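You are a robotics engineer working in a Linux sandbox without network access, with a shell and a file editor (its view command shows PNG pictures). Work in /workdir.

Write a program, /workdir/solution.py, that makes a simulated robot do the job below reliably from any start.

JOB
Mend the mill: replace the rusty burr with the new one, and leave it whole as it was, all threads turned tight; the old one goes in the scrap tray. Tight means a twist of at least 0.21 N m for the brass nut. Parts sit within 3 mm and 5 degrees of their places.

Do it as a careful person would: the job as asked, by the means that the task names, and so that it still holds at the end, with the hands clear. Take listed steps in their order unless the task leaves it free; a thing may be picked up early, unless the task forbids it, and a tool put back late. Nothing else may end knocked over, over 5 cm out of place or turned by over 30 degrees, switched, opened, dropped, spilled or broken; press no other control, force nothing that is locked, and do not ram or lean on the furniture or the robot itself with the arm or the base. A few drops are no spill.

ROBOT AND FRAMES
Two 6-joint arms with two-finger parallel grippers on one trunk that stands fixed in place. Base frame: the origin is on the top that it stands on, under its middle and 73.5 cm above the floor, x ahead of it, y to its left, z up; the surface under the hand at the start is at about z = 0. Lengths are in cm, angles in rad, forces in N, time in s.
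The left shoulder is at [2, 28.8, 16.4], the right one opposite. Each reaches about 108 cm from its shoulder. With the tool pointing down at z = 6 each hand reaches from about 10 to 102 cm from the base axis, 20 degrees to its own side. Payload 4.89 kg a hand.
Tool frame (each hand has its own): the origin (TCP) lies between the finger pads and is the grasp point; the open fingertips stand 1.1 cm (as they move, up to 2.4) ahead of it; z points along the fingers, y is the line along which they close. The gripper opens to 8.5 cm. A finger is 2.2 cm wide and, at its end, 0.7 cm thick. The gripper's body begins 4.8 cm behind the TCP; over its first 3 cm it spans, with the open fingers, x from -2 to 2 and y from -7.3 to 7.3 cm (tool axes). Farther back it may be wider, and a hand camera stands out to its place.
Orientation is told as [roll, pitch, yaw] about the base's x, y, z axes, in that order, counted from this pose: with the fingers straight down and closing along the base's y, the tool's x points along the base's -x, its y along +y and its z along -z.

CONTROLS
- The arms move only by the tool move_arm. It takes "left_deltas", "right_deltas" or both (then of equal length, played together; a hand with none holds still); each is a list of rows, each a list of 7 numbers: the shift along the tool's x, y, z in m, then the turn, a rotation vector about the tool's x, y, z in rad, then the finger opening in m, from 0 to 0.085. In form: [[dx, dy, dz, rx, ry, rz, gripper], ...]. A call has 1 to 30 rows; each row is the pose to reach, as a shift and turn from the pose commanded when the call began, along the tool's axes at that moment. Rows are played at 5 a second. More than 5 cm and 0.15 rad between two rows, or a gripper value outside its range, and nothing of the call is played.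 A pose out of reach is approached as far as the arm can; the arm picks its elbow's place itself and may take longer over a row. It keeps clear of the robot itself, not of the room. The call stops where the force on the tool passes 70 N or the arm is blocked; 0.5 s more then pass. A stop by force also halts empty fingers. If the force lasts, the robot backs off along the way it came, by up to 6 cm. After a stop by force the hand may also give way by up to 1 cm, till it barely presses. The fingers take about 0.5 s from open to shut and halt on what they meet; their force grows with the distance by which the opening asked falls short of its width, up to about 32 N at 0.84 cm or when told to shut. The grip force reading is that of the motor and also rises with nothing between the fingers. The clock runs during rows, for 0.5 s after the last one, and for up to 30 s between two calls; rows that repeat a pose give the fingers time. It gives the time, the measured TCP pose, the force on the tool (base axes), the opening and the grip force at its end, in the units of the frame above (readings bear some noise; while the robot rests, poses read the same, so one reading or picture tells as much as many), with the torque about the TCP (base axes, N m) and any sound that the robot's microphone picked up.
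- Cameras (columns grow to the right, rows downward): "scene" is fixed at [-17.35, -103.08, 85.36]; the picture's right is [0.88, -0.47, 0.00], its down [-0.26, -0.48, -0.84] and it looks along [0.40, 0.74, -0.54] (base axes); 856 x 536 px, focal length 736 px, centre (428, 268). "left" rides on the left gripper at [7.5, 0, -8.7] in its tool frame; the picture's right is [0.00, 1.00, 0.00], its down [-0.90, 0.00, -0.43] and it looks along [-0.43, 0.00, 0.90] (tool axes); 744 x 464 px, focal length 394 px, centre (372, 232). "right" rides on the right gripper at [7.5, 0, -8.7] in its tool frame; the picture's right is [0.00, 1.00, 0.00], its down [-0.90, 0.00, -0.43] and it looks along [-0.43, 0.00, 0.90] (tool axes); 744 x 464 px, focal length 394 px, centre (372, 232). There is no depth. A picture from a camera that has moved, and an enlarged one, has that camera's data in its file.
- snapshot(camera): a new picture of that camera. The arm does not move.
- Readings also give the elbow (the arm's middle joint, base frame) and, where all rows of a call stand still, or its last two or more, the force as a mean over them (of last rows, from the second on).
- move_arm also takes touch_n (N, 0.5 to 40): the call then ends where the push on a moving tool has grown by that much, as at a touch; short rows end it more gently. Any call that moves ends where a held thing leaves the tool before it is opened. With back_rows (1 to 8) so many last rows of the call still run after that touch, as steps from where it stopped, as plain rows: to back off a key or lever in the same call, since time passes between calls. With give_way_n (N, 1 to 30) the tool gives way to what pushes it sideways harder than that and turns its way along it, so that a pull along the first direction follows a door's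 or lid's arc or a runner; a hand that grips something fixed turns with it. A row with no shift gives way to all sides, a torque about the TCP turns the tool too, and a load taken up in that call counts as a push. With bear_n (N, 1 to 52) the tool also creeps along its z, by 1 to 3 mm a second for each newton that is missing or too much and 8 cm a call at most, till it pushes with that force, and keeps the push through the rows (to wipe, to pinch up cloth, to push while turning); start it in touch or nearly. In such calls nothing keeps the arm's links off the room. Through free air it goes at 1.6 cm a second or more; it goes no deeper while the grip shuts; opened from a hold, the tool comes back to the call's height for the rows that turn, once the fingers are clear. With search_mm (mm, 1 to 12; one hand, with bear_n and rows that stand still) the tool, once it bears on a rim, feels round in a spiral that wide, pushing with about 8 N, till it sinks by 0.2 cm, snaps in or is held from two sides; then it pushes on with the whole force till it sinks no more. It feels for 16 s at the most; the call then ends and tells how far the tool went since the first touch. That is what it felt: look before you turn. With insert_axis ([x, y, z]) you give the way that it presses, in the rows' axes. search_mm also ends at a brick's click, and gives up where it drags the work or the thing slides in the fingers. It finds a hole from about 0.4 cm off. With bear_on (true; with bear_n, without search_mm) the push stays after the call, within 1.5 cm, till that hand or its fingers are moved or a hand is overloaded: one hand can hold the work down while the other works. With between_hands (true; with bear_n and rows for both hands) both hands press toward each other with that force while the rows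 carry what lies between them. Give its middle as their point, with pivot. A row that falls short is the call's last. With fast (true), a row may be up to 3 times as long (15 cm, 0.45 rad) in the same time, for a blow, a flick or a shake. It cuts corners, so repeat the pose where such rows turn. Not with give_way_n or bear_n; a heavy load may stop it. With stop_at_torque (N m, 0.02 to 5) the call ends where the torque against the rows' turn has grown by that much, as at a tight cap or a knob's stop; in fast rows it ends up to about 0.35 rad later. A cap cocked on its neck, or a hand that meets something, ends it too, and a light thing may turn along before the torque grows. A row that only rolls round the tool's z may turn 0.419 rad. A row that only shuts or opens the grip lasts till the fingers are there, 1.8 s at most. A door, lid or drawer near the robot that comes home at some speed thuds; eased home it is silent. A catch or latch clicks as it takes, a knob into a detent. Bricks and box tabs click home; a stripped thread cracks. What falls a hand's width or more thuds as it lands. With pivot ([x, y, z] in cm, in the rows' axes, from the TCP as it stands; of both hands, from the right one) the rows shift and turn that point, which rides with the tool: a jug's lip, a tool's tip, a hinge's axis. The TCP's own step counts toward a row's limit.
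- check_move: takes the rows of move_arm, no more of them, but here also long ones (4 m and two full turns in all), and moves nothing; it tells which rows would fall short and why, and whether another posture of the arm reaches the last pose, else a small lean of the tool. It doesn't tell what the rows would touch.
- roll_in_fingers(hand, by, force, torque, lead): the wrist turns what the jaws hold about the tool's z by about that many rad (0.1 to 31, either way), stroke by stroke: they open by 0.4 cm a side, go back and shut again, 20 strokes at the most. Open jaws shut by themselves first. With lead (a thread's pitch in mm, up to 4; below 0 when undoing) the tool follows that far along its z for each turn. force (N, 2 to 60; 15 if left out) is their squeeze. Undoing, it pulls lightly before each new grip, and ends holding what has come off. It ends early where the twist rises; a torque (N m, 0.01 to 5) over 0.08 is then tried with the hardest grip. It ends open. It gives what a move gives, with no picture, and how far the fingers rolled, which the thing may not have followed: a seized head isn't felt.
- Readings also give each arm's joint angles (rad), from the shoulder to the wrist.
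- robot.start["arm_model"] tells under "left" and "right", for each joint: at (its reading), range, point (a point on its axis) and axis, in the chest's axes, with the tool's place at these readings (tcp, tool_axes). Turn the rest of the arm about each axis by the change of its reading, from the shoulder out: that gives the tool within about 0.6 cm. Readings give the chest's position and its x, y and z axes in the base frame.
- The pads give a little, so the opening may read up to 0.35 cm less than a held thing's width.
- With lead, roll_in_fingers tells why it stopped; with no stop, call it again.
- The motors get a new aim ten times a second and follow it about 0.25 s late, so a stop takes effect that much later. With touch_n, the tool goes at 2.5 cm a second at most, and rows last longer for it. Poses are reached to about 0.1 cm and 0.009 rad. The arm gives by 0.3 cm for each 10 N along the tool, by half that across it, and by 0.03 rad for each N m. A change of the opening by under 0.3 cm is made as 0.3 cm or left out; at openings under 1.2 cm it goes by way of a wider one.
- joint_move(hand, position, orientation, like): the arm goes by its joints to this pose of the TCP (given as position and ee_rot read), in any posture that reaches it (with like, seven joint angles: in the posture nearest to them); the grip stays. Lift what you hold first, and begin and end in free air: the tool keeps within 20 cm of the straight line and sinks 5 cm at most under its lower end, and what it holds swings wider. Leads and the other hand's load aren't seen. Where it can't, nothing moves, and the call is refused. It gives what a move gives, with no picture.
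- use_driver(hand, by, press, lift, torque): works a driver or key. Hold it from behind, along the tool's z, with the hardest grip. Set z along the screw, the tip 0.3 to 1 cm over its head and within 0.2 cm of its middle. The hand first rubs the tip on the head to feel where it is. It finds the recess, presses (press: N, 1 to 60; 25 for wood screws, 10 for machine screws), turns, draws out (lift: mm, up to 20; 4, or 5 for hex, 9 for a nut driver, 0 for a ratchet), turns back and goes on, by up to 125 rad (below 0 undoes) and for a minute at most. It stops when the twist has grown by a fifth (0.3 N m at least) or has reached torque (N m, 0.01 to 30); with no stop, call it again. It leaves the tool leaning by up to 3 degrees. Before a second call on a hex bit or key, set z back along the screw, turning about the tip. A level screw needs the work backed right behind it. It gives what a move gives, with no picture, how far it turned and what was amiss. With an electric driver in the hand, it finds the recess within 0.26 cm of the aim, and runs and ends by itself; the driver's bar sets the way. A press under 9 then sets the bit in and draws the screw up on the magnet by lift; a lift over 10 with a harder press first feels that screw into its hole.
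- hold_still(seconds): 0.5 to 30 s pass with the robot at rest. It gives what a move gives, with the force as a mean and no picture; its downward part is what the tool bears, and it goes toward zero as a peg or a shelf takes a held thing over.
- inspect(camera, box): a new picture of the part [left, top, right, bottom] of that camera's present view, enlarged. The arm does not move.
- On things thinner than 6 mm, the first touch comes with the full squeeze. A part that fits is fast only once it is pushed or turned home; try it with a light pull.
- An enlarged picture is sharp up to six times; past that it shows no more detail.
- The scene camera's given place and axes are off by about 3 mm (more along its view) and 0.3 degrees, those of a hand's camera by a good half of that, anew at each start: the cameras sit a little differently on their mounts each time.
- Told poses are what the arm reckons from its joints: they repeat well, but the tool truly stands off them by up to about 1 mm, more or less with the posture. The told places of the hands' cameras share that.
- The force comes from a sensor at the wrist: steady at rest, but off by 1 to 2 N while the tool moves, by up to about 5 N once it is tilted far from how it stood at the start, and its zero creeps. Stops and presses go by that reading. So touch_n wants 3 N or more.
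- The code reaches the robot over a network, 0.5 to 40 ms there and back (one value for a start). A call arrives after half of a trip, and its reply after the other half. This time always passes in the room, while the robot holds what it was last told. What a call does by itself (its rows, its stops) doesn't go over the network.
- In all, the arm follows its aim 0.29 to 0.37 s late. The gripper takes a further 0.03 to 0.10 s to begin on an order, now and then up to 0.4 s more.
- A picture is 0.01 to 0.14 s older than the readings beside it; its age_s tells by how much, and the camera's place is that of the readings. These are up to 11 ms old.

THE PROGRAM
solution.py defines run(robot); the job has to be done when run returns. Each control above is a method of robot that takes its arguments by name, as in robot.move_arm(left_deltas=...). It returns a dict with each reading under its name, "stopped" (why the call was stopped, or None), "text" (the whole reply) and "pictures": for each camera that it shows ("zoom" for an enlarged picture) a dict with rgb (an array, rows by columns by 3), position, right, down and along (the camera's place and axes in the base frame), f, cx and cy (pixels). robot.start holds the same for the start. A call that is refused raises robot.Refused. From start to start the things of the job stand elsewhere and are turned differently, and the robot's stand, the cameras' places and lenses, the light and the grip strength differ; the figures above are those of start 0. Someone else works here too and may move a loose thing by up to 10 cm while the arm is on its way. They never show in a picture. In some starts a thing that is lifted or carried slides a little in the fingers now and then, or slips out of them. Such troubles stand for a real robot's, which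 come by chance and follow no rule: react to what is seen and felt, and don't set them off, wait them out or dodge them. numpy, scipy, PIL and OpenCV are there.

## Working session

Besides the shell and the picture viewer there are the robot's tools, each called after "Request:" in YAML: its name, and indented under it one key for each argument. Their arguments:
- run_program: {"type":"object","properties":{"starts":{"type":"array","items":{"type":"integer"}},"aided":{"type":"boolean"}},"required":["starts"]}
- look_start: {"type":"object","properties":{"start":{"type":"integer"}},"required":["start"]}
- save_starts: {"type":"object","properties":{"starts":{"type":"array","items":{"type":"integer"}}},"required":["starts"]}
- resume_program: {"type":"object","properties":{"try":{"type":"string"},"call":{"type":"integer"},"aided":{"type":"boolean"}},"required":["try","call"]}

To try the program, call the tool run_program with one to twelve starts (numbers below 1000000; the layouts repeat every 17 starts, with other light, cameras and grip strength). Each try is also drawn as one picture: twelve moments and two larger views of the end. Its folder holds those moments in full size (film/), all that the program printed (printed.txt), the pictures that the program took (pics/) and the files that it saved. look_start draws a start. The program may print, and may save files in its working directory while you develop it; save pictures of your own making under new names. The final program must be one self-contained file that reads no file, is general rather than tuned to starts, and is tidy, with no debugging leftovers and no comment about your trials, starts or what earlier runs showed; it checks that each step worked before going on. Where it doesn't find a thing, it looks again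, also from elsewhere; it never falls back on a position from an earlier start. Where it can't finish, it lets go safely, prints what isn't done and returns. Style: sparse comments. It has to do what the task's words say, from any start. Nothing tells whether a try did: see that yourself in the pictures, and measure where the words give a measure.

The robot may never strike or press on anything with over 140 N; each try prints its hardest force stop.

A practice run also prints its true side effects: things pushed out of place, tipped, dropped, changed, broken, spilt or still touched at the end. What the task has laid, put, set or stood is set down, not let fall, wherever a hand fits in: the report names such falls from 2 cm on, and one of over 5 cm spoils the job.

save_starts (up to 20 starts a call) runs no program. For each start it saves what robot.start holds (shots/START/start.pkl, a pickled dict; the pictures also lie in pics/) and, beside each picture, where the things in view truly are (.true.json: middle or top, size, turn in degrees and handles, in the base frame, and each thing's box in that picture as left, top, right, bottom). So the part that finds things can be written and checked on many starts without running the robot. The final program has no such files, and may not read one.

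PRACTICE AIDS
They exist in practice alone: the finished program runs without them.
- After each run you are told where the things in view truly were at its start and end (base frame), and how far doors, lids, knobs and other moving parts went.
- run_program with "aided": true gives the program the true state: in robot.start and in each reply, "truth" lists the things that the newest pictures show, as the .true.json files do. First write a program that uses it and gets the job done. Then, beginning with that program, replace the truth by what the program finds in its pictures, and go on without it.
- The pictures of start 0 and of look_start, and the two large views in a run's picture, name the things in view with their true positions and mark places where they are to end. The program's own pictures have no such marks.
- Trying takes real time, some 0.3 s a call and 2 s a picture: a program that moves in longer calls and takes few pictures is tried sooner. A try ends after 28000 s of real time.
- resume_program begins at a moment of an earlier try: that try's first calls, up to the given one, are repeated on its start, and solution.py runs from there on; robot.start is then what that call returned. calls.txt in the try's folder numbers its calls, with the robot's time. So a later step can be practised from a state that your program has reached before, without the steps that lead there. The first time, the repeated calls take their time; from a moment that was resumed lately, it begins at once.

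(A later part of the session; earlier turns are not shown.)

```bash
cd /workdir; sed -n 1,420p src/d_job.py
```

```text
# ---------------------------------------------------------------- grips

class Grip:
    """The hand's pose in a part's frame. Only a plain grip will do for fitting the part."""

    def __init__(self, pose, width, play=1.9, cost=0.0, plain=True):
        self.pose, self.width, self.cost, self.plain = pose, width, cost, plain
        self.opening = min(width + play, OPEN)


class Faces:
    """Two opposite faces, that far apart along each frame's y, from low to high along its z."""

    def __init__(self, frames, width, low, high):
        self.frames, self.width, self.low, self.high = frames, width, low, high

    def grips(self, pose):
        """Those that the table leaves room for while the part has that pose."""
        reach, length = finger_reach(self.width), self.high - self.low
        contact, bulk = np.linspace(self.low, self.high, 24)[:, None] * UP, hand_bulk(self.width + 0.4, 4.0)
        for frame, (pitch, x) in itertools.product(self.frames, grid(steps(2.6, 0.26), steps(1.0, 0.33))):
            shallow = upright(contact.mean(0), pitch=pitch) @ Pose((x, 0, reach))
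            hand = pose @ frame @ shallow
            if hand.tilt < MAX_TILT:
                across, _, along = shallow.inverse(contact).T
                for depth in np.unique(np.minimum((0.3, 0.8, 1.3, 1.8), hand(bulk)[:, 2].min() / hand.R[2, 2])):
                    bite = length * np.mean((np.abs(across) < 1) & (along + depth > -reach))
                    if bite >= min(0.9, 0.6 * length):
                        yield Grip(frame @ shallow.backed(-depth), self.width, 1.2, abs(x) - 2 * min(bite, 1.5) - depth, False)


def round_about(count, x=0.0, y=0.0):
    return [upright((x, 0, 0), k * 2 * PI / count) @ Pose((0, y, 0)) for k in range(count)]


def both_ways(frames):
    return [frame.spun(a) for frame in frames for a in (0, PI)]


class Part(Body):
    """Heights are of its foot on the mill: at its seat, and where it has to find its way in."""

    def __init__(self, name, shape, colour, seat_z, entry_z, plain, faces):
        super().__init__(name, shape, colour)
        self.seat_z, self.entry_z, self.faces = seat_z, entry_z, faces
        frames, height = plain
        self.grips = [Grip(frame.raised(height), faces[0].width) for frame in frames]
        self.seat_yaw = self.rise = 0.0
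        self.trapped = self.fallen = self.in_way = False
        self.must_stand = colour != RUST

    def best_rest(self, grip):
        """How the part is best laid down from this grip: a cost, and its pose when it or a finger meets the table."""
        ups = np.vstack(self.shape.rests)
        ranks = np.repeat(np.arange(len(self.shape.rests)), [len(rest) for rest in self.shape.rests])
        tilts = np.arccos(np.clip(ups @ grip.pose.R[:, 2], -1, 1))
        own = (self.shape.fine[::7] @ ups.T).min(0)
        gaps = np.maximum(own - (grip.pose(hand_bulk(round(grip.opening, 1), 4.0)) @ ups.T).min(0), 0)
        costs = 40 * ranks * self.must_stand + 3 * tilts ** 2 + 200 * (tilts > MAX_TILT) + np.where(ranks, 15, 100) * gaps
        best = costs.argmin()
        return costs[best], Pose((gaps - own)[best] * UP, standing(ups[best]))


def burr(name, colour):
    return Part(name, BURR, colour, PLATE_Z, SHOULDER_Z, (round_about(8), 8.3), [Faces(round_about(24), 2.98, 3.6, 6.6)])


def upper_parts():
    arm = both_ways([Pose((4.2, 0, 0))])
    return [
        Part("hopper", HOPPER, COPPER, PLATE_Z, 9.95, (both_ways(round_about(2, y=5.33)), 8.33),
             [Faces(both_ways(round_about(16, y=5.33)), 0.57, 5.9, 7.4), Faces(round_about(2), 7.45, 0.2, 2.6)]),
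        Part("crank", CRANK, GREEN, 16.95, 18.3, (arm, 2.5),
             [Faces(arm, 1.58, 0.1, 0.8), Faces(round_about(16, x=9.8), 2.76, 2.4, 3.9)]),
        Part("spacer", SPACER, STEEL, 18.35, STUD_Z, (round_about(8), 2.52), [Faces(round_about(24), 2.85, 0, 0.9)]),
        Part("brass nut", NUT, BRASS, 19.3, STUD_Z, (round_about(8), 2.5), [Faces(round_about(24), 3.08, 0.5, 1.7)])]


# ---------------------------------------------------------------- the job

SURVEYS = [[upright((33, y, 46), 0, 0.3) for y in (-24, -7, 8)],
           [upright((38, 4, 44), 1.3, 0.3), upright((34, -14, 46), -1.3, 0.3), upright((42, -8, 46), 0, 0.1)]]
PECKS = list(zip(np.vstack([np.zeros((3, 3)), 0.09 * directions(PI / 2, 5), 0.18 * directions(PI / 2, 7)]),
                 itertools.cycle((0, 0.07, -0.07))))
HELD = (0.5, 0.1, 0.5, 0.03, 0.15, 0.05)
NUT_LEAD, STROKE = 0.125 / (2 * PI), 5.4
LEAST_TWIST, BEST_TWIST = 0.26, 0.35
GOOD_FIT, CLEAR, MAX_TILT = 0.45, 3.0, 1.08
MAX_TRIES, MAX_MISHAPS, MAX_KNOCKS = 14, 50, 3


class Job:
    def __init__(self, robot):
        self.robot, self.hand = robot, Hand(robot)
        self.base, self.tray = Body("mill", BASE, GREEN), Body("scrap tray", TRAY, RED)
        self.old_burr, self.new_burr = burr("rusty burr", RUST), burr("new burr", STEEL)
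        self.hopper, self.crank, self.spacer, self.nut = upper = upper_parts()
        self.stack, self.wanted = [self.old_burr, *upper], [self.new_burr, *upper]
        self.bodies = [self.base, self.tray, self.new_burr, *self.stack]
        self.held = self.grip = self.grasp = self.room = None
        self.sure = self.reaching_in = self.calibrated = self.tight = self.verified = False
        self.tries = self.nudges = self.knocks = 0
        self.chance, self.way_back, self.chosen, self.thwarted = np.random.default_rng(0), [], [], []

    # ---- where things are

    @property
    def loose(self):
        return [body for body in self.bodies if isinstance(body, Part) and body not in self.stack]

    def around(self, *left_out):
        return [body for body in self.bodies if body.pose and body not in (self.held, *left_out)]

    def track_held(self):
        if self.held:
            self.held.pose = self.hand.pose @ self.grasp

    def seat(self, part):
        return upright(self.base.pose.p * (1, 1, 0) + (part.seat_z + part.rise) * UP, self.base.pose.yaw + part.seat_yaw)

    def seats(self, part):
        step = 2 * PI if part is self.hopper else max(part.shape.period, PI / 4)
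        return [self.seat(part).spun(a) for a in np.arange(0, 2 * PI - 0.01, step)]

    def outward(self, body):
        """The body as it looks; the mill has the round outlines of its parts on it."""
        if body is not self.base:
            return body
        parts = [(part.shape, part.seat_z * UP) for part in self.stack if part.shape.round]
        edges = [shape.edges[~shape.keyed] + np.r_[lift, np.zeros(9)] for shape, lift in parts]
        solids = [Solid(solid.low + lift, solid.high + lift, solid.radii) for shape, lift in parts
                  for solid in shape.solids if solid.low[0] == -solid.high[0]]
        whole = Body(body.name, Shape([], [BASE.edges, *edges], PI / 2, BASE.solids + solids, [BASE.patch]), GREEN)
        whole.last_seen = body.last_seen
        return whole

    def whole_mill(self):
        """The mill's outline, whatever its colour in this light, and what may hide it."""
        whole = Body("mill", self.outward(self.base).shape, ANY)
        return whole, self.around(self.base, *[part for part in self.stack if part.shape.round])

    def place_mill(self, pose):
        self.base.pose = pose
        for part in self.stack:
            part.pose = self.seat(part)

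    def on_shaft(self, part):
        return bool(apart(part.place, self.base.place) < 2.2)

    def is_astray(self, part):
        """Whether the loose part lies on the mill or in the tray, where it does not belong."""
        points = part.pose(part.shape.bulk)
        return (apart(points, self.base.place).min() < 7.5
                or part is not self.old_burr and apart(points, self.tray.place).min() < 5.5)

    def is_scrapped(self):
        if not (self.tray.pose and self.old_burr.pose) or self.held is self.old_burr:
            return False
        points = (self.tray.pose.inverse @ self.old_burr.pose)(BURR.bulk)
        return np.abs(points[:, :2]).max() < 6.2 and points[:, 2].min() < 1 and np.ptp(points[:, :2], axis=0).max() < 11

    def is_seated(self, part, yaw_slack=0.075):
        seat, period = self.seat(part), part.shape.period
        return (apart(part.pose.p, seat.p) < 0.35 and part.pose.tilt < 0.08
                and abs(part.pose.p[2] - part.seat_z) < (1.1 if part is self.nut else 0.3)
                and (period < 1 or abs(wrap(part.pose.yaw - seat.yaw, period)) < yaw_slack))

    def lose(self, body):
        if body in self.stack:
            self.stack.remove(body)
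        for lost in [body] + self.stack * (body is self.base):
            lost.lose()
        return Mishap(f"the {body.name} is not where it was")

    def settle(self, body, pose):
        """Notes where the body was found."""
        period = body.shape.period
        if body.last_seen and period:
            pose = pose.spun(period * round(wrap(body.last_seen.yaw - pose.yaw) / period))
        if body is self.base:
            return self.place_mill(pose)
        if body is self.spacer and pose.tilt > PI / 2:
            pose = pose.turned(PI * pose.R[:, 0], pose(body.shape.middle))
        body.pose = pose
        if body is not self.tray and self.base.pose and self.is_seated(body):
            body.rise = max(0.0, pose.p[2] - body.seat_z) * (body is self.nut)
            self.stack.append(body)

    # ---- looking

    def look(self, points=None):
        view = self.hand.look(points)
        if self.held:
            view.in_front.append((self.held.shape.solids, view.hand @ self.grasp))
        return view

    def overview(self, poses):
        views = []
        for pose in poses:
            if self.room:
                self.travel(pose)
            else:
                self.hand.go(from_state(self.hand.aim).at_height(pose.p[2]), pose, pace=4.0)
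            views.append(self.look())
        return views

    def look_round(self, point, height, points=None, yaws=None):
        hand, views, middle = self.hand, [], arm_yaw(point)
        hand.opening = hand.opening if self.held else OPEN
        self.room.furnish(self.around())
        turns = np.sort(wrap(yaws - middle)) if yaws is not None else np.array([-2.0, 0, 2.0])
        for yaw in middle + turns[::1 if hand.aim[5] < middle else -1]:
            poses = [upright(point + height * UP - back * heading(yaw + a), yaw + a)
                     for back in (5, 0, 10) for a in (0, 0.4, -0.4)]
            poses = [pose.at_height(self.room.clear_height(pose, self.bulk(), CLEAR)) for pose in poses]
            pose = next((pose for pose in poses if wrist_turn(pose) < WRIST_RANGE and hand.reaches(pose)), None)
            if pose:
                try:
                    self.travel(pose)
                    views.append(self.look(points))
                except Mishap as mishap:
                    self.recover(mishap)
        return views

    def survey(self):
        views = []
        for poses in SURVEYS:
            views += self.overview(poses)
            for body in [body for body in (self.base, self.tray, self.new_burr) if not body.pose]:
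                sought, others = self.outward(body), self.around(body)
                for guess in distinct(views, sought, scan(views, sought, [UP], busy_tiles(views)), others, 0.2)[:3]:
                    share, pose = match(views, sought, spins(body.shape, guess.at_height(0), 0.2), 0.8, 0.2, others)
                    if share > 0.3 and not body.pose:
                        self.settle(body, pose)
                if body is self.base and body.pose:
                    turns = spins(CRANK, self.crank.pose, 0.4)
                    _, pose = match(views, self.crank, turns, 0.4, 0.2, self.around(self.crank))
                    self.crank.pose, self.crank.seat_yaw = pose, pose.yaw - body.pose.yaw
            if all(body.pose for body in self.bodies):
                self.room = Room(views, self.around())
                return
        raise Mishap("not found: " + ", ".join(body.name for body in self.bodies if not body.pose))

    def calibrate(self):
        """Views from all round the mill give its pose, its pins' line and the camera's true mount."""
        views = self.look_round(self.base.pose.p, 29, yaws=self.base.pose.yaw + np.arange(4) * PI / 2)
        if len(views) < 3:
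            raise Mishap("the mill cannot be seen from enough sides")
        bodies = base, hopper, crank, nut = self.base, self.hopper, self.crank, self.nut
        for reaches in ((0.5, 0.3, 0.15), (0.15, 0.08, 0.05, 0.04)):
            items = [(body.shape, body.pose, RESTING if body is base else SEATED) for body in bodies]
            shares, poses = zip(*fit(views, items, self.around(*bodies), reaches, calibrate=True))
            base.pose, hopper.pose, crank.pose, nut.pose = poses
            ears = [upright(hopper.pose.p, base.pose.yaw + a) for a in (0, PI / 2)]
            _, hopper.pose = match(views, hopper, ears, 0.2, 0.1, self.around(hopper), SEATED)
            _, nut.pose = match(views, nut, spins(NUT, nut.pose, 0.05), 0.2, 0.07, self.around(nut))
        if min(shares[:3]) < 0.35:
            self.hand.mount_error[:], self.room = 0, None
            raise self.lose(base)
        pose = base.pose.spun(PI / 2 * round(wrap(hopper.pose.yaw - base.pose.yaw) / (PI / 2)))
        for part in (self.old_burr, self.new_burr, crank, self.spacer):
            part.seat_yaw = crank.pose.yaw - pose.yaw
        self.place_mill(pose)
        self.calibrated = True

    def guesses(self, views, body):
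        """Likely poses of a lost body: on the shaft, on table that was bare, then on or among other things."""
        shape, others, last = body.shape, self.around(body), body.last_seen(body.shape.middle)
        spots, tiles = (sorted((p for p in places if is_roomy(p, 15) and not self.room.is_cluttered(p)), key=lambda p: apart(p, last))
                        for places in (self.room.strange_spots(views, others), busy_tiles(views)))
        under, resting = others * isinstance(body, Part), resting_ups(shape)
        near_mill = isinstance(body, Part) and apart(last, self.base.place) < 12

        def rounds():
            if near_mill:
                seat = self.seat(body)
                shifts = grid(steps(0.4, 0.2), steps(0.4, 0.2), np.arange(body.seat_z, STUD_Z, 0.3) - seat.p[2])
                yield search(views, shape, spins(shape, seat, 0.4), shifts, 0.4, others, rough=shape.round), 0.4, 1
            for spot in spots[:3]:
                yield scan(views, body, resting, [spot], under), 0.1, 1
            found = scan(views, body, resting, tiles[:9], under)
            yield found, 0.4, 2
            if isinstance(body, Part):
                found += scan(views, body, leaning_ups(shape), [self.base.place] if near_mill else tiles[:2], under)
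                yield found, 0.35, 2
            yield found + scan(views, body, resting, tiles[9:24], under), 0.2, 2

        tried = []
        for found, least, count in rounds():
            fresh = [pose for pose in distinct(views, body, found, others, least)
                     if all(np.linalg.norm(pose(shape.middle) - middle) > 2 for middle in tried)]
            for pose in fresh[:count]:
                tried.append(pose(shape.middle))
                yield pose

    def confirm(self, body, guess):
        """Looks at the guess from close by. Returns the body's pose, or None."""
        shape, others, middle = body.shape, self.around(body), guess(body.shape.middle)
        self.bodies.append(Body("guess", shape, body.colour, guess))
        try:
            views = self.look_round(middle, 11 + shape.extent, middle + (shape.extent + 1.5) * directions(PI / 2, 8))
        finally:
            self.bodies.pop()
        merit, pose = locate(views, body, guess, others, isinstance(body, Part)) if len(views) > 1 else (0, None)
        return pose if merit > 0.48 else None

    def find(self, body):
        sought, last = self.outward(body), body.last_seen(body.shape.middle) * (1, 1, 0)
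        for poses in (None, *SURVEYS):
            views = self.overview(poses) if poses else self.look_round(last, 33)
            if not poses and len(views) > 1 and isinstance(body, Part) and apart(last, self.base.place) < 12:
                whole, others = self.whole_mill()
                if search(views, whole.shape, [self.base.pose], NO_SHIFT, 0.2, others, balance=1.0)[0][0] < 0.2:
                    raise self.lose(self.base)
            for guess in self.guesses(views, sought) if views else ():
                pose = self.confirm(sought, guess)
                if pose:
                    return self.settle(body, pose)
        if body not in (self.spacer, self.nut) or self.hopper not in self.stack:
            raise Unfinished(f"the {body.name} cannot be found")
        body.trapped = True

    def check_mill(self):
        base, (whole, others) = self.base, self.whole_mill()
        view = self.look(base.pose(whole.shape.edges[:, :3]))
        stayed, moved = (match([view], whole, [base.pose], reach, 0.1, others) for reach in (0, 0.8))
        share, pose = moved if moved[0] > 1.15 * stayed[0] else stayed
        if share < GOOD_FIT - 0.05:
            raise self.lose(base)
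        if apart(pose.p, base.pose.p) < 0.2:
            pose = upright((pose.p + base.pose.p) / 2, base.pose.yaw + wrap(pose.yaw - base.pose.yaw) / 2)
        self.place_mill(pose)

    def check_resting(self, body):
        """Makes sure that the body is where it is thought to be, and notes its exact pose."""
        seated, shape = body in self.stack, body.shape
        if seated:
            self.check_mill()
        view = self.look(body.middle + 1.2 * (body.pose(shape.bulk) - body.middle))
        turns = steps(min(shape.period / 2, (0.3 if seated else 1.2) / shape.radius), 0.15 / shape.radius)
        share, body.pose = match([view], body, [body.pose.spun(a) for a in turns], 1.0, 0.12, self.around(body))
        if share < GOOD_FIT or seated and not self.is_seated(body, 0.075 if body is self.crank else 0.2):
            raise self.lose(body)

    def check_grasp(self):
        """Measures how the held part sits in the fingers. Returns whether it sits well enough to be fitted."""
        part, hand = self.held, self.hand
        if hand.width < self.grip.width / 2:
            raise Mishap(f"the {part.name} has left the fingers")
        view = hand.look((hand.pose @ self.grasp)(part.shape.bulk))
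        view.hand, view.in_front = Pose(), [(finger_solids(hand.width), Pose())]
        found, pads = [], Pose((0, 0, 0.5 - finger_reach(hand.width)))
        for slide, swing, step in ((0.25, 0.05, 0.08), (1.6, 0.6, 0.16)):
            lever = np.linalg.norm((pads.inverse @ self.grasp)(part.shape.bulk), axis=1).max()
            guesses = [pads @ upright(pitch=a) @ pads.inverse @ self.grasp for a in steps(swing, min(0.1, 2 * step / lever))]
            shifts = grid(steps(slide, step), steps(0.15, step), steps(slide, step))
            pose = search([view], part.shape, guesses, shifts, step, rough=part is self.nut)[0][1]
            guesses = [pose.spun(a) for a in steps(0.2, 0.05)] if part is self.nut else [pose]
            pose = search([view], part.shape, guesses, grid(*[steps(0.15, 0.05)] * 3), 0.05)[0][1]
            found += fit([view], [(part.shape, pose, HELD)])
            if found[0][0] > 0.65:
                break
        share, pose = max(found, key=lambda item: item[0])
        self.sure = share > 0.5 and abs(hand.width - self.grip.width) < 0.4
        if self.sure:
            self.grasp = pose
        return self.sure and self.grip.plain and self.grasp.tilt < 0.3

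    # ---- getting about

    def bulk(self, opening=None):
        points = hand_bulk(round(opening or max(self.hand.width, self.hand.opening), 1))
        return np.vstack([points, self.grasp(self.held.shape.bulk[::3])]) if self.held else points

    def travel(self, goal):
        """Over whatever is in the way, and no higher than that takes."""
        hand, bulk = self.hand, self.bulk()
        margin = CLEAR + 3 * bool(self.held and not self.sure)
        self.room.furnish(self.around())
        low = min(hand.aim[2], goal.p[2])
        start = to_state(from_state(hand.aim).at_height(low))
        way = np.vstack([start, between(start, to_state(goal.at_height(low)), 1.5)])
        needed = np.array([self.room.clear_height(from_state(state), bulk, margin) for state in way])
        needed[[0, -1]] = np.maximum(needed[[0, -1]], [hand.aim[2], goal.p[2]])
        heights = (needed - 2 * apart(way[:, None, :3], way[:, :3])).max(1)
        way[:, 2] = np.minimum(np.maximum.accumulate(heights), np.maximum.accumulate(heights[::-1])[::-1])
        corners = np.r_[True, np.abs(np.diff(way[:, 2], 2)) > 1e-3, True]
        poses = [from_state(state) for state in way[corners]]
        self.way_back = poses[way[corners, 2].argmax():][::-1]
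        hand.go(*poses, goal, pace=3.4)

    def best_pose(self, poses, costs, bulk_of, allowed=lambda i: True):
        """The index of the hand pose within reach that best trades its cost against clearance, or None."""
        costs = costs + 2 * min(self.tries - 1, 4) * self.chance.random(len(poses))
        queue, missed = sorted((cost, False, i) for i, cost in enumerate(costs)), []
        while queue and len(missed) < 80:
            cost, judged, i = heapq.heappop(queue)
            pose = poses[i]
            if not judged:
                cost += 0.3 * wrist_turn(pose) + self.room.risk(pose, bulk_of(i)) + 70 * resembles(pose, self.thwarted, 7)
                if wrist_turn(pose) < WRIST_RANGE and cost < np.inf and allowed(i):
                    heapq.heappush(queue, (cost, True, i))
            elif not resembles(pose, missed, 3):
                if self.hand.reaches(pose.at_height(max(pose.p[2] + 8, self.hand.aim[2])), pose.backed(9), pose):
                    self.chosen = [pose]
                    return i
                missed.append(pose)

    # ---- taking and leaving parts

    def choose_grip(self, part):
        seated, others = part in self.stack, self.around(part)
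        self.room.furnish(self.around(part, *(self.stack + [self.base]) * self.on_shaft(part)))

        def cost(grip):
            pose = part.pose @ grip.pose
            if not grip.plain:
                return grip.cost + 3 * pose.tilt ** 2 + part.best_rest(grip)[0]
```

```bash
cd /workdir; sed -n 420,800p src/d_job.py; cat dev/harness.py
```

```text
                return grip.cost + 3 * pose.tilt ** 2 + part.best_rest(grip)[0]
            return min(0.5 * abs(to_state(seat @ grip.pose)[5] - to_state(pose)[5])
                       + 20 * (wrist_turn(seat @ grip.pose) > WRIST_RANGE) for seat in self.seats(part))

        def fits(grip):
            pose, own = part.pose @ grip.pose, [part] * (not grip.plain)
            return seated or not (overlap(pose(hand_bulk(grip.opening, 0.4)), others + own)
                                  or own and overlap(pose(hand_bulk(grip.width + 0.4, 0.4)), own)
                                  or any(overlap(pose.backed(d)(hand_bulk(grip.opening, 0.9)), others + own)
                                         for d in np.arange(1.5, 13, 1.5)))

        for family in (part.grips, (grip for faces in part.faces for grip in faces.grips(part.pose))):
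            grips = [grip for grip in family if (part.pose @ grip.pose).tilt < MAX_TILT]
            choice = self.best_pose([part.pose @ grip.pose for grip in grips], np.array([cost(grip) for grip in grips]),
                                    lambda i: hand_bulk(grips[i].opening), lambda i: fits(grips[i]))
            if choice is not None:
                return grips[choice]
        self.make_room(part)
        raise Mishap(f"the {part.name} cannot be taken hold of")

    def make_room(self, part):
        """Notes what has to be moved before the part can be taken: its loose neighbours, else the mill's parts."""
        neighbours = [other for other in self.loose if other.pose and other is not part and not other.in_way
                      and apart(other.middle, part.middle) < other.shape.extent + part.shape.extent + 4
                      and not (other is self.old_burr and self.is_scrapped())]
        if part is self.old_burr and self.is_scrapped():
            part.fallen = False
        elif neighbours:
            part.in_way, neighbours[0].in_way = False, True
        elif part not in self.stack:
            part.trapped = self.hopper in self.stack and apart(part.middle, self.base.place) < 18

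    def standoff(self, part, hand):
        return max(3.0, max(part.top, STUD_Z * self.on_shaft(part)) + 3.5 - hand.p[2])

    def approach(self, part):
        """Brings the open fingers round the part."""
        hand, self.grip = self.hand, self.choose_grip(part)
        goal, hand.opening = part.pose @ self.grip.pose, self.grip.opening
        standoff = self.standoff(part, goal)
        self.travel(goal.backed(standoff + 3.5))
        self.check_resting(part)
        goal = part.pose @ self.grip.pose
        hand.align(goal.backed(standoff), 0.1)
        self.reaching_in = True
        if hand.feel(-standoff * goal.R[:, 2]) and np.linalg.norm(hand.pose.p - goal.p) > 0.35:
            raise self.lose(part)

    def pinch(self, part):
        self.hand.grip(0)
        if abs(self.hand.width - self.grip.width) > 0.4:
            raise self.lose(part)

    def lift(self):
        hand, part = self.hand, self.held
        self.track_held()
        if self.on_shaft(part):
            shift = max(0.1, STUD_Z + 3 - part.pose(part.shape.bulk)[:, 2].min()) * UP
        else:
            shift = 3 * hand.pose.R[:, 2] / hand.pose.R[2, 2]
        start = hand.aim[2]
        if hand.feel(shift, push=18, pace=1.0):
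            hand.descend(start, 10)
            self.held = None
            raise self.lose(part)

    def take(self, part):
        """Returns whether the part then sits well enough to be fitted."""
        self.approach(part)
        if part is self.nut and part in self.stack:
            self.unscrew()
        else:
            self.pinch(part)
        self.held, self.grasp, part.rise = part, self.grip.pose.inverse, 0.0
        self.stack = [other for other in self.stack if other is not part]
        self.tight &= part is not self.nut
        self.lift()
        self.reaching_in = False
        return self.check_grasp()

    def release(self, part, pose):
        hand, part.pose, self.held = self.hand, pose, None
        part.fallen = part.in_way = False
        hand.grip(self.grip.opening)
        hand.go(from_state(hand.aim).backed(self.standoff(part, hand.pose) + 3.5), pace=2.0, rest=2)

    def set_down(self, target):
        part, hand = self.held, self.hand
        self.travel(target.raised(2.0 if self.sure else 4.0) @ self.grasp.inverse)
        self.check_grasp()
        goal = target @ self.grasp.inverse
        if self.sure:
            hand.go(goal.raised(1.2))
        if not hand.descend(goal.p[2] - (1.5 if self.sure else 3)) or self.sure and hand.state[2] > goal.p[2] + 0.8:
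            self.room.avoid(target(part.shape.bulk))
            raise Mishap(f"the {part.name} did not come down where it should")
        self.release(part, target)
        if target.tilt > 0.01 or not self.sure or part is self.hopper and not self.grip.plain:
            raise self.lose(part)
        self.check_resting(part)

    def levelled(self, part):
        """The held part as it is best laid down, with its middle over the origin."""
        _, level = part.best_rest(Grip(self.grasp.inverse, self.grip.width, 1.2))
        return level.shifted(level(part.shape.middle) * (-1, -1, 0))

    def lay_aside(self, part):
        """Sets the held part down on bare table near the mill: well within reach, and off the burrs' ways."""
        self.track_held()
        room, level = self.room, self.levelled(part)
        room.furnish(self.around() + [Body("scrap", BURR, RUST, Pose(self.tray.place))])
        places = grid(np.arange(18, 54, 2), np.arange(-34, 30, 2), [0])
        places = places[elbow_room(places) > 0]
        ways = np.vstack([np.linspace(self.base.place, body.place, 12) for body in (self.tray, self.new_burr)])
        shortfalls = (part.shape.radius + 4 - apart(places[:, None], ways).min(1), 12 - 1.5 * elbow_room(places),
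                      21 - places[:, 0])
        place_costs = (0.15 * apart(places, self.base.place) + 0.1 * apart(places, part.middle)
                       + 0.3 * np.maximum(shortfalls, 0).sum(0))
        spots, costs = [], []
        for yaw in part.pose.yaw + np.arange(8) * PI / 4:
            spot = upright(yaw=yaw) @ level
            points = spot(part.shape.bulk[::5]) + places[:, None]
            free = room.bare_margins(points) > 3
            next_grip = np.hstack([points + d * unit(spot.R[:, 2] + UP) for d in (8, 15, 22)])
            gaps = np.minimum(room.distance[room.index(next_grip)], elbow_room(next_grip) + 3).min(1)
            cramp = 1.5 * np.maximum(9 - gaps, 0) * (level.tilt > 0.01)
            swing = abs(to_state(spot.shifted(part.middle) @ self.grasp.inverse)[5] - self.hand.aim[5])
            spots += [spot.shifted(place) for place in places[free]]
            costs += list((place_costs + cramp + 0.6 * swing)[free])
        poses, bulk = [spot @ self.grasp.inverse for spot in spots], self.bulk(self.grip.opening)
        choice = self.best_pose(poses, np.array(costs), lambda i: bulk,
                                lambda i: not overlap(poses[i].raised(0.5)(bulk), self.around()))
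        if choice is None:
            raise Mishap(f"there is no room for the {part.name}")
        self.set_down(spots[choice])

    def best_place(self, places, bias=0.0):
        """The index of the place for the held part that takes the least turn of the wrist."""
        poses, bulk = [place @ self.grasp.inverse for place in places], self.bulk(self.grip.opening)
        yaws = np.array([to_state(pose)[5] for pose in poses])
        choice = self.best_pose(poses, 0.6 * np.abs(yaws - self.hand.aim[5]) - bias * yaws, lambda i: bulk)
        if choice is None:
            raise Mishap(f"the place for the {self.held.name} is out of reach")
        return choice

    def scrap(self, part):
        """Stands the burr in the tray or, if it is held crosswise, lays it along a diagonal."""
        self.take(part)
        if not self.sure:
            return
        self.room.furnish(self.around(self.tray))
        level = self.levelled(part)
        x, y, _ = level.R[:, 2]
        places = [upright(0.4 * UP, (k + 0.5) * PI / 2 - np.arctan2(y, x)) @ level.shifted((0.7 * x, 0.7 * y, 0))
                  for k in range(4)]
        place = places[self.best_place([self.tray.pose @ place for place in places])]
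        self.travel((self.tray.pose @ place).raised(5.5) @ self.grasp.inverse)
        self.check_resting(self.tray)
        self.set_down(self.tray.pose @ place)

    def mount(self, part):
        hand = self.hand
        if not self.take(part):
            return
        self.room.furnish(self.around(self.base, *self.stack))
        choice = self.best_place(self.seats(part), bias=1.5 * (part is self.nut))

        def goal(z, yaw=0.0):
            return self.seats(part)[choice].at_height(z).spun(yaw) @ self.grasp.inverse

        def foot():
            return (hand.pose @ self.grasp).p[2]

        self.travel(goal(STUD_Z + 3))
        self.check_mill()
        if not self.check_grasp():
            raise Mishap(f"the {part.name} has shifted in the fingers")
        if part.entry_z < STUD_Z:
            hand.align(goal(STUD_Z + 1), 0.1)
            if hand.descend(goal(part.entry_z + 0.6).p[2]):
                raise Mishap(f"the {part.name} met something")
        for shift, yaw in PECKS:
            hand.align(goal(part.entry_z + 0.6, yaw).shifted(shift))
            hand.descend(goal(part.seat_z - 0.5).p[2], 6)
            if foot() < part.entry_z - (0.3 if part is self.nut else 0.7):
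                break
            hand.feel(0.6 * UP, push=10)
        if part is self.new_burr and foot() > part.seat_z + 0.2:
            hand.descend(goal(part.seat_z - 0.5).p[2], 16)
        if foot() > part.seat_z + (1.1 if part is self.nut else 0.3):
            raise Mishap(f"the {part.name} does not go home")
        self.stack.append(part)
        if part is self.crank and yaw:
            hand.go(goal(foot() + 0.15), pace=0.3)
        if part is self.nut:
            part.rise = foot() - part.seat_z
            self.drive_nut()
        self.release(part, self.seat(part))
        self.check_resting(part)

    # ---- the nut

    def regrip_nut(self, yaw):
        hand = self.hand
        hand.grip(self.grip.opening)
        hand.spin(yaw)
        hand.align(upright(self.seat(self.nut).p + self.grip.pose.p, yaw), 0.07)
        self.pinch(self.nut)

    def unscrew(self):
        """Turns the nut by strokes until a light pull lifts it."""
        hand, middle = self.hand, arm_yaw(self.base.pose.p)
        for _ in range(11):
            self.regrip_nut(middle - STROKE / 2)
            hand.go(from_state(hand.aim).raised(0.2), rest=0)
            start = hand.aim[5]
            hand.spin(middle + STROKE / 2, stop_at_torque=0.3 if self.nut.rise else 1.0)
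            self.nut.rise = min(self.nut.rise + NUT_LEAD * (hand.aim[5] - start), 0.9)
            if not hand.feel(0.8 * UP, pace=0.15):
                return
        raise Mishap("the nut does not come off")

    def drive_nut(self):
        """One stroke. Returns whether the nut came tight. Less will do while the pads keep riding over its flutes."""
        hand, start, last = self.hand, self.hand.aim[5], arm_yaw(self.base.pose.p) - STROKE / 2
        hand.go(from_state(hand.aim).raised(-0.08), rest=0)
        missing = BEST_TWIST
        while hand.aim[5] > last + 0.01 and missing > 0:
            stopped = hand.spin(max(last, hand.aim[5] - STROKE / 2), pace=0.1, stop_at_torque=0.12)
            for _ in range(10 * (stopped or hand.reading["right_torque"][2] > 0.12)):
                missing = max(BEST_TWIST - 0.01 * max(self.nudges - 7, 0), LEAST_TWIST) - hand.twist()
                if missing <= 0 or hand.aim[5] < last - 0.15:
                    break
                hand.spin(hand.aim[5] - np.clip(0.8 * missing, 0.05, 0.12))
                self.nudges += 1
        self.nut.rise = max(0.0, self.nut.rise - NUT_LEAD * (start - hand.aim[5]))
        return missing <= 0

    def tighten(self, nut):
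        self.approach(nut)
        self.nudges = 0
        for _ in range(10):
            self.regrip_nut(arm_yaw(self.base.pose.p) + STROKE / 2)
            if self.drive_nut():
                break
        else:
            raise Mishap("the nut does not come tight")
        self.release(nut, self.seat(nut))
        if nut.rise > 0.3:
            return self.take(nut)
        self.check_resting(nut)
        self.tight = True

    # ---- the order of work

    def verify(self):
        for bodies in ((self.old_burr, self.tray), (self.crank,)):
            self.look_round(bodies[0].middle, 17, yaws=np.array([arm_yaw(bodies[0].middle)]))
            for body in bodies:
                self.check_resting(body)
        self.verified = True

    def next_step(self):
        trapped = [part for part in self.loose if part.trapped]
        lost = [body for body in self.bodies if not body.pose and body not in trapped]
        coming = self.wanted[len(self.stack):][:1] if self.stack == self.wanted[:len(self.stack)] else None
        if not self.room:
            return self.survey,
        if not self.calibrated:
            return self.calibrate,
        if lost:
            return self.find, lost[0]
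        if self.held:
            return self.lay_aside, self.held
        if trapped and self.hopper in self.stack:
            return self.take, self.stack[-1]
        if trapped:
            trapped[0].trapped = False
            trapped[0].lose()
            return self.find, trapped[0]
        strays = [part for part in self.loose if (part.in_way or self.is_astray(part)) and [part] != coming]
        if strays or coming is None or any(part.fallen for part in self.stack):
            part = (strays or self.stack)[-1]
            return self.scrap if part is self.old_burr else self.take, part
        if not self.is_scrapped() or self.old_burr.fallen:
            return self.scrap, self.old_burr
        if coming:
            return self.mount, coming[0]
        if not self.tight:
            return self.tighten, self.nut
        if not self.verified:
            return self.verify,

    def recover(self, mishap):
        """Frees the hand."""
        hand = self.hand
        hand.call("hold_still", seconds=1.0)
        self.track_held()
        if str(mishap) in (CONTACT, OUT_OF_REACH):
            self.thwarted += self.chosen
        self.knocks += str(mishap) == CONTACT
        if self.knocks > MAX_KNOCKS:
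            raise Unfinished("the arm keeps meeting something")
        if self.held and (self.held in self.stack or hand.width < self.grip.width / 2):
            self.held.fallen = self.held not in self.stack
            self.lose(self.held)
            self.held = None
        if not self.held:
            hand.grip(max(hand.opening, hand.width + 1.2))
        if str(mishap) == OUT_OF_REACH and self.way_back:
            nearest = np.argmin([np.linalg.norm(pose.p - hand.pose.p) for pose in self.way_back])
            way, self.way_back = self.way_back[nearest:], []
            return hand.go(*way)
        if self.held:
            self.lift()
        elif hand.aim[2] < 27:
            hand.feel(6 * (hand.pose.R[:, 2] if self.reaching_in else UP), push=15, pace=1.0)
        self.reaching_in = False
        if not all(body.pose for body in self.bodies):
            hand.go(from_state(hand.aim).at_height(max(hand.aim[2], 33 if self.held else 28)))

    def work(self):
        tries, trouble = {}, None
        while True:
            try:
                if trouble:
                    self.recover(trouble)
                step = self.next_step()
                if not step:
                    return
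                self.tries = tries[step] = tries.get(step, 0) + 1
                if self.tries > MAX_TRIES:
                    raise Unfinished(trouble or "a step does not take")
                trouble, self.chosen = None, []
                step[0](*step[1:])
            except (Mishap, self.robot.Refused) as mishap:
                tries[None] = tries.get(None, 0) + 1
                if tries[None] > MAX_MISHAPS:
                    raise Unfinished(mishap)
                trouble = mishap

    def withdraw(self):
        """Sets down what is still held, and takes the hand clear."""
        hand = self.hand
        for step in (lambda: self.lay_aside(self.held), lambda: hand.descend(0.0)):
            with suppress(Mishap, self.robot.Refused):
                if self.held:
                    step()
        with suppress(Mishap, self.robot.Refused):
            hand.grip(max(hand.opening, hand.width + 1.5))
            hand.feel(max(0.1, 38 - hand.aim[2]) * UP, push=20, pace=1.0)

    def undone(self):
        missing = [f"the {part.name} is not fitted" for part in self.wanted if part not in self.stack]
        return (missing + ["the rusty burr is not in the tray"] * (not self.is_scrapped())
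                + ["the nut is not tightened on the new burr"] * (not self.tight))


def run(robot):
    job = Job(robot)
    park_left(robot)
    try:
        job.work()
    except Unfinished as reason:
        print(f"Not done, as {reason}:", "; ".join(job.undone()) or "the last check")
    finally:
        job.withdraw()

# ================= dev harness
import time as _time, pickle as _pickle, traceback as _tb, os as _os
exec_draw=1
def overlay(view, bodies, others=(), size=(595,371), text=''):
    im=np.clip(view.rgb,0,255).astype(np.uint8).copy()
    for shape,pose in bodies:
        pts,n=view.outline(shape,pose,list(others)+[(s.solids,p) for s,p in bodies if p is not pose])
        if not len(pts): continue
        px=view.project(pose(pts)); sc=view.scale(pose(shape.middle)); off=view.edge_offsets(px,n,max(2.5,.04*sc))
        good=np.abs(np.nan_to_num(off,nan=99))<2*np.hypot(.6,.015*sc)
        for q,g in zip(px,good): cv2.circle(im,(int(round(q[0]*8)),int(round(q[1]*8))),14 if sc>20 else 7,(0,255,0) if g else (255,0,255),-1,cv2.LINE_AA,3)
    im=cv2.resize(im,size,interpolation=cv2.INTER_AREA)
    cv2.putText(im,text,(3,14),cv2.FONT_HERSHEY_SIMPLEX,.45,(255,255,0),1,cv2.LINE_AA)
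    return im
def sheet(ims,path,cols=3):
    ims=list(ims)
    while len(ims)%cols: ims.append(ims[0]*0)
    cv2.imwrite(path,np.vstack([np.hstack(ims[i:i+cols]) for i in range(0,len(ims),cols)])[...,::-1])
_TRUE={}; _IMS=[]; _N=[0]; _J=[None]; _DEPTH=[0]
_NAMES={'mill':'mill base','hopper':'mill hopper','crank':'mill crank'}
def _f(v,n=2): return '['+' '.join('%.*f'%(n,x) for x in v)+']'
_LOG=open('log.txt','w',buffering=1)
def _log(*a): print('%4d'%_N[0],' '*_DEPTH[0],*a,file=_LOG)
class _Robot:
    def __init__(s,r): s._r=r; s.start=r.start; s.Refused=r.Refused
    def __getattr__(s,n):
        def call(**kw):
            o=getattr(s._r,n)(**kw); _N[0]+=1
            if o.get('truth'):
                _TRUE.clear(); _TRUE.update({t['name']:t for t in o['truth']})
            snd=[l for l in o['text'].split('\n') if any(w in l for w in ('sound','heard','microphone','out of reach'))]
            if n=='roll_in_fingers' or 'search_mm' in kw or 'bear_n' in kw:
                _log(n,{k:v for k,v in kw.items() if 'delt' not in k},' | '.join(l for l in o['text'].split('\n') if not any(x in l for x in ('chest','elbow','joint','left_'))).replace('right_',''))
            elif n=='check_move':
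                if 'fall short' in o['text']: _log('check',len(kw['right_deltas']),o['text'][27:200])
            elif 'torque grew' in (o.get('stopped') or ''): _log('torque stop',o['right_torque'])
            elif o.get('stopped') or snd:
                _log('stop:',(o.get('stopped') or '')[:90].replace('the force on the tool changed by as much as was asked','TOUCH'),snd or '',o.get('right_position'),'F',o.get('right_contact_force'),'w',o.get('right_gripper_width'))
            return o
        return call
def _truth(name):
    t=_TRUE.get(_NAMES.get(name,name))
    return 'TRUE %s y%s t%s z%s'%(t['centre'][:2],t['yaw'],t['tilt'],t['foot_top_z'][0]) if t else ''
_fit=fit
_FITS=[]
def fit(views,items,others=(),*a,**k):
    r=_fit(views,items,others,*a,**k); _FITS.append((views,items,[(o.shape.solids,o.pose) for o in others],r)); del _FITS[:-40]; return r
def _show(name,hand=None,pick=-1):
    views,items,others,r=_FITS[pick]
    q,p=r[0]; w=hand@p if hand else p
    _log('%s q%.2f %s y%.1f t%.1f'%(name,q,_f(w(items[0][0].middle) if w.tilt>.2 else w.p),np.degrees(w.yaw),np.degrees(w.tilt)),('grasp %s rpy%s'%(_f(p.p),_f(Rotation.from_matrix(p.R).as_euler('xyz',degrees=True),1)) if hand else ''),_truth(name),'#%d'%len(_IMS))
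    _IMS.append(overlay(views[-1],[(it[0],x[1]) for it,x in zip(items,r)],others,(446,278),'#%d %s %.2f'%(len(_IMS),name,q)))
def _wrap(cls,name,before=None,after=None,always=False):
    if not hasattr(cls,name): return
    f=getattr(cls,name)
    def g(self,*a,**k):
        if before: before(self,*a,**k)
        if always: _FITS.clear()
        try: r=f(self,*a,**k)
        except Exception as e:
            if always and _FITS and not getattr(e,'_seen',0):
                try: after(self,None,*a,**k)
                except Exception: pass
            if not getattr(e,'_seen',0): _log('!!',name,type(e).__name__,e); e._seen=1
            raise
        if after: after(self,r,*a,**k)
        return r
    setattr(cls,name,g)
def _head(name): return lambda j,*a,**k:_log('==',name,*[getattr(x,'name','') for x in a],'t=%.0f'%j.hand.reading['time'],'try %d'%j.tries if j.tries>1 else '')
for _n in ('survey','calibrate','take','lay_aside','scrap','mount','tighten','recover','find','verify','withdraw'): _wrap(Job,_n,_head(_n))
def _best(): return int(np.argmax([f[3][0][0] for f in _FITS]))
_wrap(Job,'check_mill',after=lambda j,r,*a,**k:_show('mill',None,_best()),always=True)
_wrap(Job,'check_resting',after=lambda j,r,b,**k:_show(b.name),always=True)
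def _best(): return int(np.argmax([f[3][0][0] for f in _FITS]))
_wrap(Job,'check_grasp',after=lambda j,r,**k:_show(j.held.name,j.hand.pose,_best()),always=True)
def _plain(v): return dict(rgb=v.rgb.clip(0,255).astype(np.uint8),f=v.f,cx=v.centre[0]+.5,cy=v.centre[1]+.5,p=v.hand.p,R=v.hand.R,w=v.opening,err=v.mount_error.copy())
_vi=View.__init__
def _vinit(v,picture,hand,opening,e,*t): _vi(v,picture,hand,opening,e,*t); v.opening=opening
View.__init__=_vinit
_LAST=[None]
def _lr(j,r,*a,**k): _LAST[0]=r
_wrap(Job,'look_round',after=_lr)
def _dump(j,kind,views,body,**more):
    P=lambda p:p and (p.p,p.R)
    _pickle.dump(dict(views=[_plain(v) for v in views],name=body.name,last=P(body.last_seen),bodies={b.name:P(b.pose) for b in j.bodies},stack=[b.name for b in j.stack],seat_yaw={b.name:b.seat_yaw for b in j.bodies[2:]},truth=_TRUE.get(_NAMES.get(body.name,body.name)),**more),open('%s_%d.pkl'%(kind,_N[0]),'wb'))
_wrap(Job,'guesses',before=lambda j,views,b:_dump(j,'wide',views,b))
def _cf(j,r,b,g):
    _log('guess',_f(g(b.shape.middle),1),'t%.0f'%np.degrees(g.tilt),'->','ok' if r else 'no','cpu %.0f'%_time.process_time())
    _dump(j,'close',_LAST[0],b,guess=(g.p,g.R))
    if _FITS: _show(b.name,None,_best() if not r else next((i for i,f in enumerate(_FITS) if f[3][0][1] is r),-1))
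_wrap(Job,'confirm',after=_cf,always=True)
_wrap(Job,'choose_grip',after=lambda j,g,b:g.plain or _log('spare grip',_f(g.pose.p),'w',g.width,'tilt in part %.0f world %.0f'%(np.degrees(g.pose.tilt),np.degrees((b.pose@g.pose).tilt)),'rest %.1f t%.0f z%.1f'%(b.best_rest(g)[0],np.degrees(b.best_rest(g)[1].tilt),b.best_rest(g)[1](b.shape.fine)[:,2].min())))
_wrap(Job,'calibrate',after=lambda j,r:_log('mount',_f(j.hand.mount_error[:3],3),_f(j.hand.mount_error[3:]*1e3,1),_f([x[0] for x in [f for f in _FITS if len(f[3])>1][-1][3]]),_f(j.base.pose.p),'yaw %.1f crank %.1f'%(np.degrees(j.base.pose.yaw),np.degrees(j.crank.pose.yaw)),_truth('mill')))
_wrap(Hand,'align',after=lambda h,r,p,*a:_log('align miss mm',_f((h.state-to_state(p))[:3]*10,1),'mrad',_f((h.state-to_state(p))[3:]*1e3,0)))
_wrap(Hand,'grip',after=lambda h,r,o:o==0 and _log('grip w',h.width,'F',h.force))
_wrap(Hand,'twist',after=lambda h,r:_log('twist %.3f yaw %.3f'%(r,h.state[5]),h.reading['right_position'],'F',h.reading['right_contact_force'],'w',h.width,'g',h.reading['right_grasp_force'],'rise %.2f'%_J[0].nut.rise,(h.call('inspect',camera='right',box=[300,200,444,290]) and _truth('brass nut')) if _TRUE else ''))
for _n in ('set_down','approach','lift','travel','unscrew','pinch','best_place','work'): _wrap(Job,_n)
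_ns=Job.next_step
def _next(j):
    r,hr=j.robot,j.hand.robot; j.robot=j.hand.robot=None
    rd=j.hand.reading; j.hand.reading={k:v for k,v in rd.items() if k.startswith(('right_','time'))}
    import io
    class Pk(_pickle.Pickler):
        def persistent_id(s,o):
            for n in ('BASE','BURR','HOPPER','CRANK','SPACER','NUT','TRAY'):
                if o is globals()[n]: return n
            if isinstance(o,type) and globals().get(o.__name__) is o: return o.__name__
    try:
        d=j.room and j.room.distance
        if j.room: j.room.distance=None
        with open('state_%d.pk'%_N[0],'wb') as f: Pk(f).dump(j.__dict__)
    except Exception as e: _log('nopickle',e)
    if j.room: j.room.distance=d
    j.robot,j.hand.robot,j.hand.reading=r,hr,rd
    return _ns(j)
Job.next_step=_next
BREAKAWAY=False
def _breakaway(j,n=9):
    h=j.hand; j.regrip_nut(h.aim[5]-0.3 if h.aim[5]>1.5 else h.aim[5])
    _log('BREAKAWAY')
    for k in range(n): h.twist(); h.spin(h.aim[5]+0.07)
    h.twist()
if BREAKAWAY:
    _ve=Job.verify
    def _ve2(j): _ve(j); j.approach(j.nut); _breakaway(j)
    Job.verify=_ve2
INJECT=0.3
_tv=Job.travel
_RNG=[None]; _DROPS=[0]
def _travel(j,goal):
    if _RNG[0] is None: _RNG[0]=np.random.default_rng(int(j.robot.start['pictures']['right']['rgb'].sum())%100000)
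    g=_RNG[0]; h=j.hand
    if not(j.held and j.sure and j.grip.plain and _DROPS[0]<MAXDROPS and g.random()<INJECT and apart(goal.p,h.aim[:3])>8): return _tv(j,goal)
    _DROPS[0]+=1
    pl=h.play
    def play(states,rest=0,**o):
        k=int(g.integers(2,len(states)+1)); n=min(k,24)
        h.play=pl
        if k>n: pl(states[:k-n])
        part=list(states[k-n:k])+list(states[k:k+3])
        rows=as_rows(h.aim,part,h.opening)
        for r in rows[n-1:]: r[6]=min(j.grip.width+1.2,8.5)/100
        o=h.call('move_arm',right_deltas=rows); h.aim=part[-1] if not o['stopped'] else h.state
        _log('INJECTED drop of',j.held.name,'at',_f(states[k-1][:3],1))
        h.grip(0)
        return 'the held thing left the tool'
    h.play=play
    try: return _tv(j,goal)
    finally: h.__dict__.pop('play',None)
Job.travel=_travel
MAXDROPS=3
LIMIT=170
_init=Job.__init__
def _i(j,r):
    _J[0]=j
    if r.start['time']<5: return _init(j,r)
    import glob
    class Un(_pickle.Unpickler):
        def persistent_load(s,n): return globals()[n]
    t=r.start['time']; best=None
    for f in glob.glob('/workdir/runs/*/calls.txt'):
        for l in open(f):
            w=l.split()
            if len(w)>2 and w[0].isdigit() and abs(float(w[1])-t)<.25 and _os.path.exists(f[:-9]+'state_%s.pk'%w[0]):
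                try: d=Un(open(f[:-9]+'state_%s.pk'%w[0],'rb')).load()
                except Exception: continue
                e=np.abs(np.subtract(d['hand'].reading['right_position'],r.start['right_position'])).max()
                if best is None or e<best[0]: best=e,f,int(w[0]),d
    e,f,n,d=best; _N[0]=n+1; _log('RESUMED',f,n,e)
    r.start['pictures']=r._r.snapshot(camera='right')['pictures']; _init(j,r)
    by={b.name:b for b in j.bodies}
    for b in d['bodies']:
        for k in ('pose','last_seen','seat_yaw','rise','trapped','fallen','in_way'):
            if hasattr(b,k): setattr(by[b.name],k,getattr(b,k))
    j.stack=[by[b.name] for b in d['stack']]; j.held=d['held'] and by[d['held'].name]
    for k in ('grip','grasp','room','sure','calibrated','tight','verified'): setattr(j,k,d[k])
    j.room.furnish(j.around())
    j.hand.aim,j.hand.opening=d['hand'].aim,d['hand'].opening; j.hand.mount_error[:]=d['hand'].mount_error; j.hand.tint=getattr(d['hand'],'tint',j.hand.tint)
    globals()['park_left']=lambda r:None
    ns=Job.next_step
    def limited(j):
        if _N[0]>n+LIMIT and not j.held: raise Unfinished('LIMIT')
        return ns(j)
    Job.next_step=limited
Job.__init__=_i
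_run=run
def run(robot):
    t=_time.time()
    try: _run(_Robot(robot))
    except Exception: _log('CRASH',_tb.format_exc()[-900:].replace('\n',' / '))
    j=_J[0]
    _log('end; tight %s t=%.0f real %.0f s, cpu %.0f s'%(j.tight,j.hand.reading['time'],_time.time()-t,_time.process_time()))
    for k in range(0,len(_IMS),16): sheet(_IMS[k:k+16],'fits%d.jpg'%(k//16),4)
```

```bash
cd /workdir; cat dev/t22.py dev/fb.py dev/show.py; ls runs/036_start92 | head -50; ls runs/*/close_*.pkl | wc -l
```

```text
exec(open('dev/fb.py').read())
j,b,V,d=load('runs/%s.pkl'%sys.argv[1]); o=j.around(b)
sh,p=refine(V,b,Pose(*d['guess']),o); print(sh,p.p,np.degrees(p.tilt),p(b.shape.bulk)[:,2].min(),colour_share(V,b,p,o),search(V,b.shape,[p],NO_SHIFT,.1,o,balance=1.)[0][0])
print(locate(V,b,Pose(*d['guess']),o,True)[0])
import pickle,json,time,sys,glob
exec(open('/workdir/solution.py').read().split('# ================= dev')[0])
H=open('/workdir/dev/harness.py').read(); exec(H[H.index('def overlay'):H.index('_TRUE={}')])
Hand.__init__=lambda h,r:None
def load(f):
    d=pickle.load(open(f,'rb')); j=Job(None); P=lambda p:p and Pose(*p)
    by={b.name:b for b in j.bodies}
    for n,p in d['bodies'].items():
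        if n in by: by[n].pose=P(p)
    for n,y in d['seat_yaw'].items():
        if n in by: by[n].seat_yaw=y
    j.stack=[by[n] for n in d['stack']]; b=by[d['name']]; b.last_seen=P(d['last']); b.pose=None
    V=[View(v,Pose(v['p'],v['R']),v['w'],v['err']) for v in d['views']]
    return j,b,V,d
import sys,pickle,cv2,numpy as np
ims=[]
for f in sys.argv[2:]:
    d=pickle.load(open('runs/%s.pkl'%f,'rb'))
    for v in d['views'][:3]: ims.append(cv2.resize(v['rgb'],(558,348),interpolation=cv2.INTER_AREA))
    while len(ims)%3: ims.append(ims[0]*0)
cv2.imwrite(sys.argv[1],np.vstack([np.hstack(ims[i:i+3]) for i in range(0,len(ims),3)])[...,::-1])
calls.txt
close_127.pkl
close_197.pkl
close_236.pkl
close_268.pkl
close_320.pkl
close_454.pkl
close_495.pkl
close_522.pkl
close_549.pkl
close_576.pkl
close_661.pkl
close_718.pkl
film
film.png
fits0.jpg
fits1.jpg
fits2.jpg
fits3.jpg
fits4.jpg
fits5.jpg
fits6.jpg
fits7.jpg
log.txt
pics
printed.txt
solution.py
state_1.pk
state_103.pk
state_109.pk
state_127.pk
state_136.pk
state_144.pk
state_154.pk
state_162.pk
state_179.pk
state_19.pk
state_197.pk
state_218.pk
state_236.pk
state_250.pk
state_268.pk
state_271.pk
state_280.pk
state_288.pk
state_291.pk
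state_302.pk
state_320.pk
state_328.pk
state_336.pk
442
```

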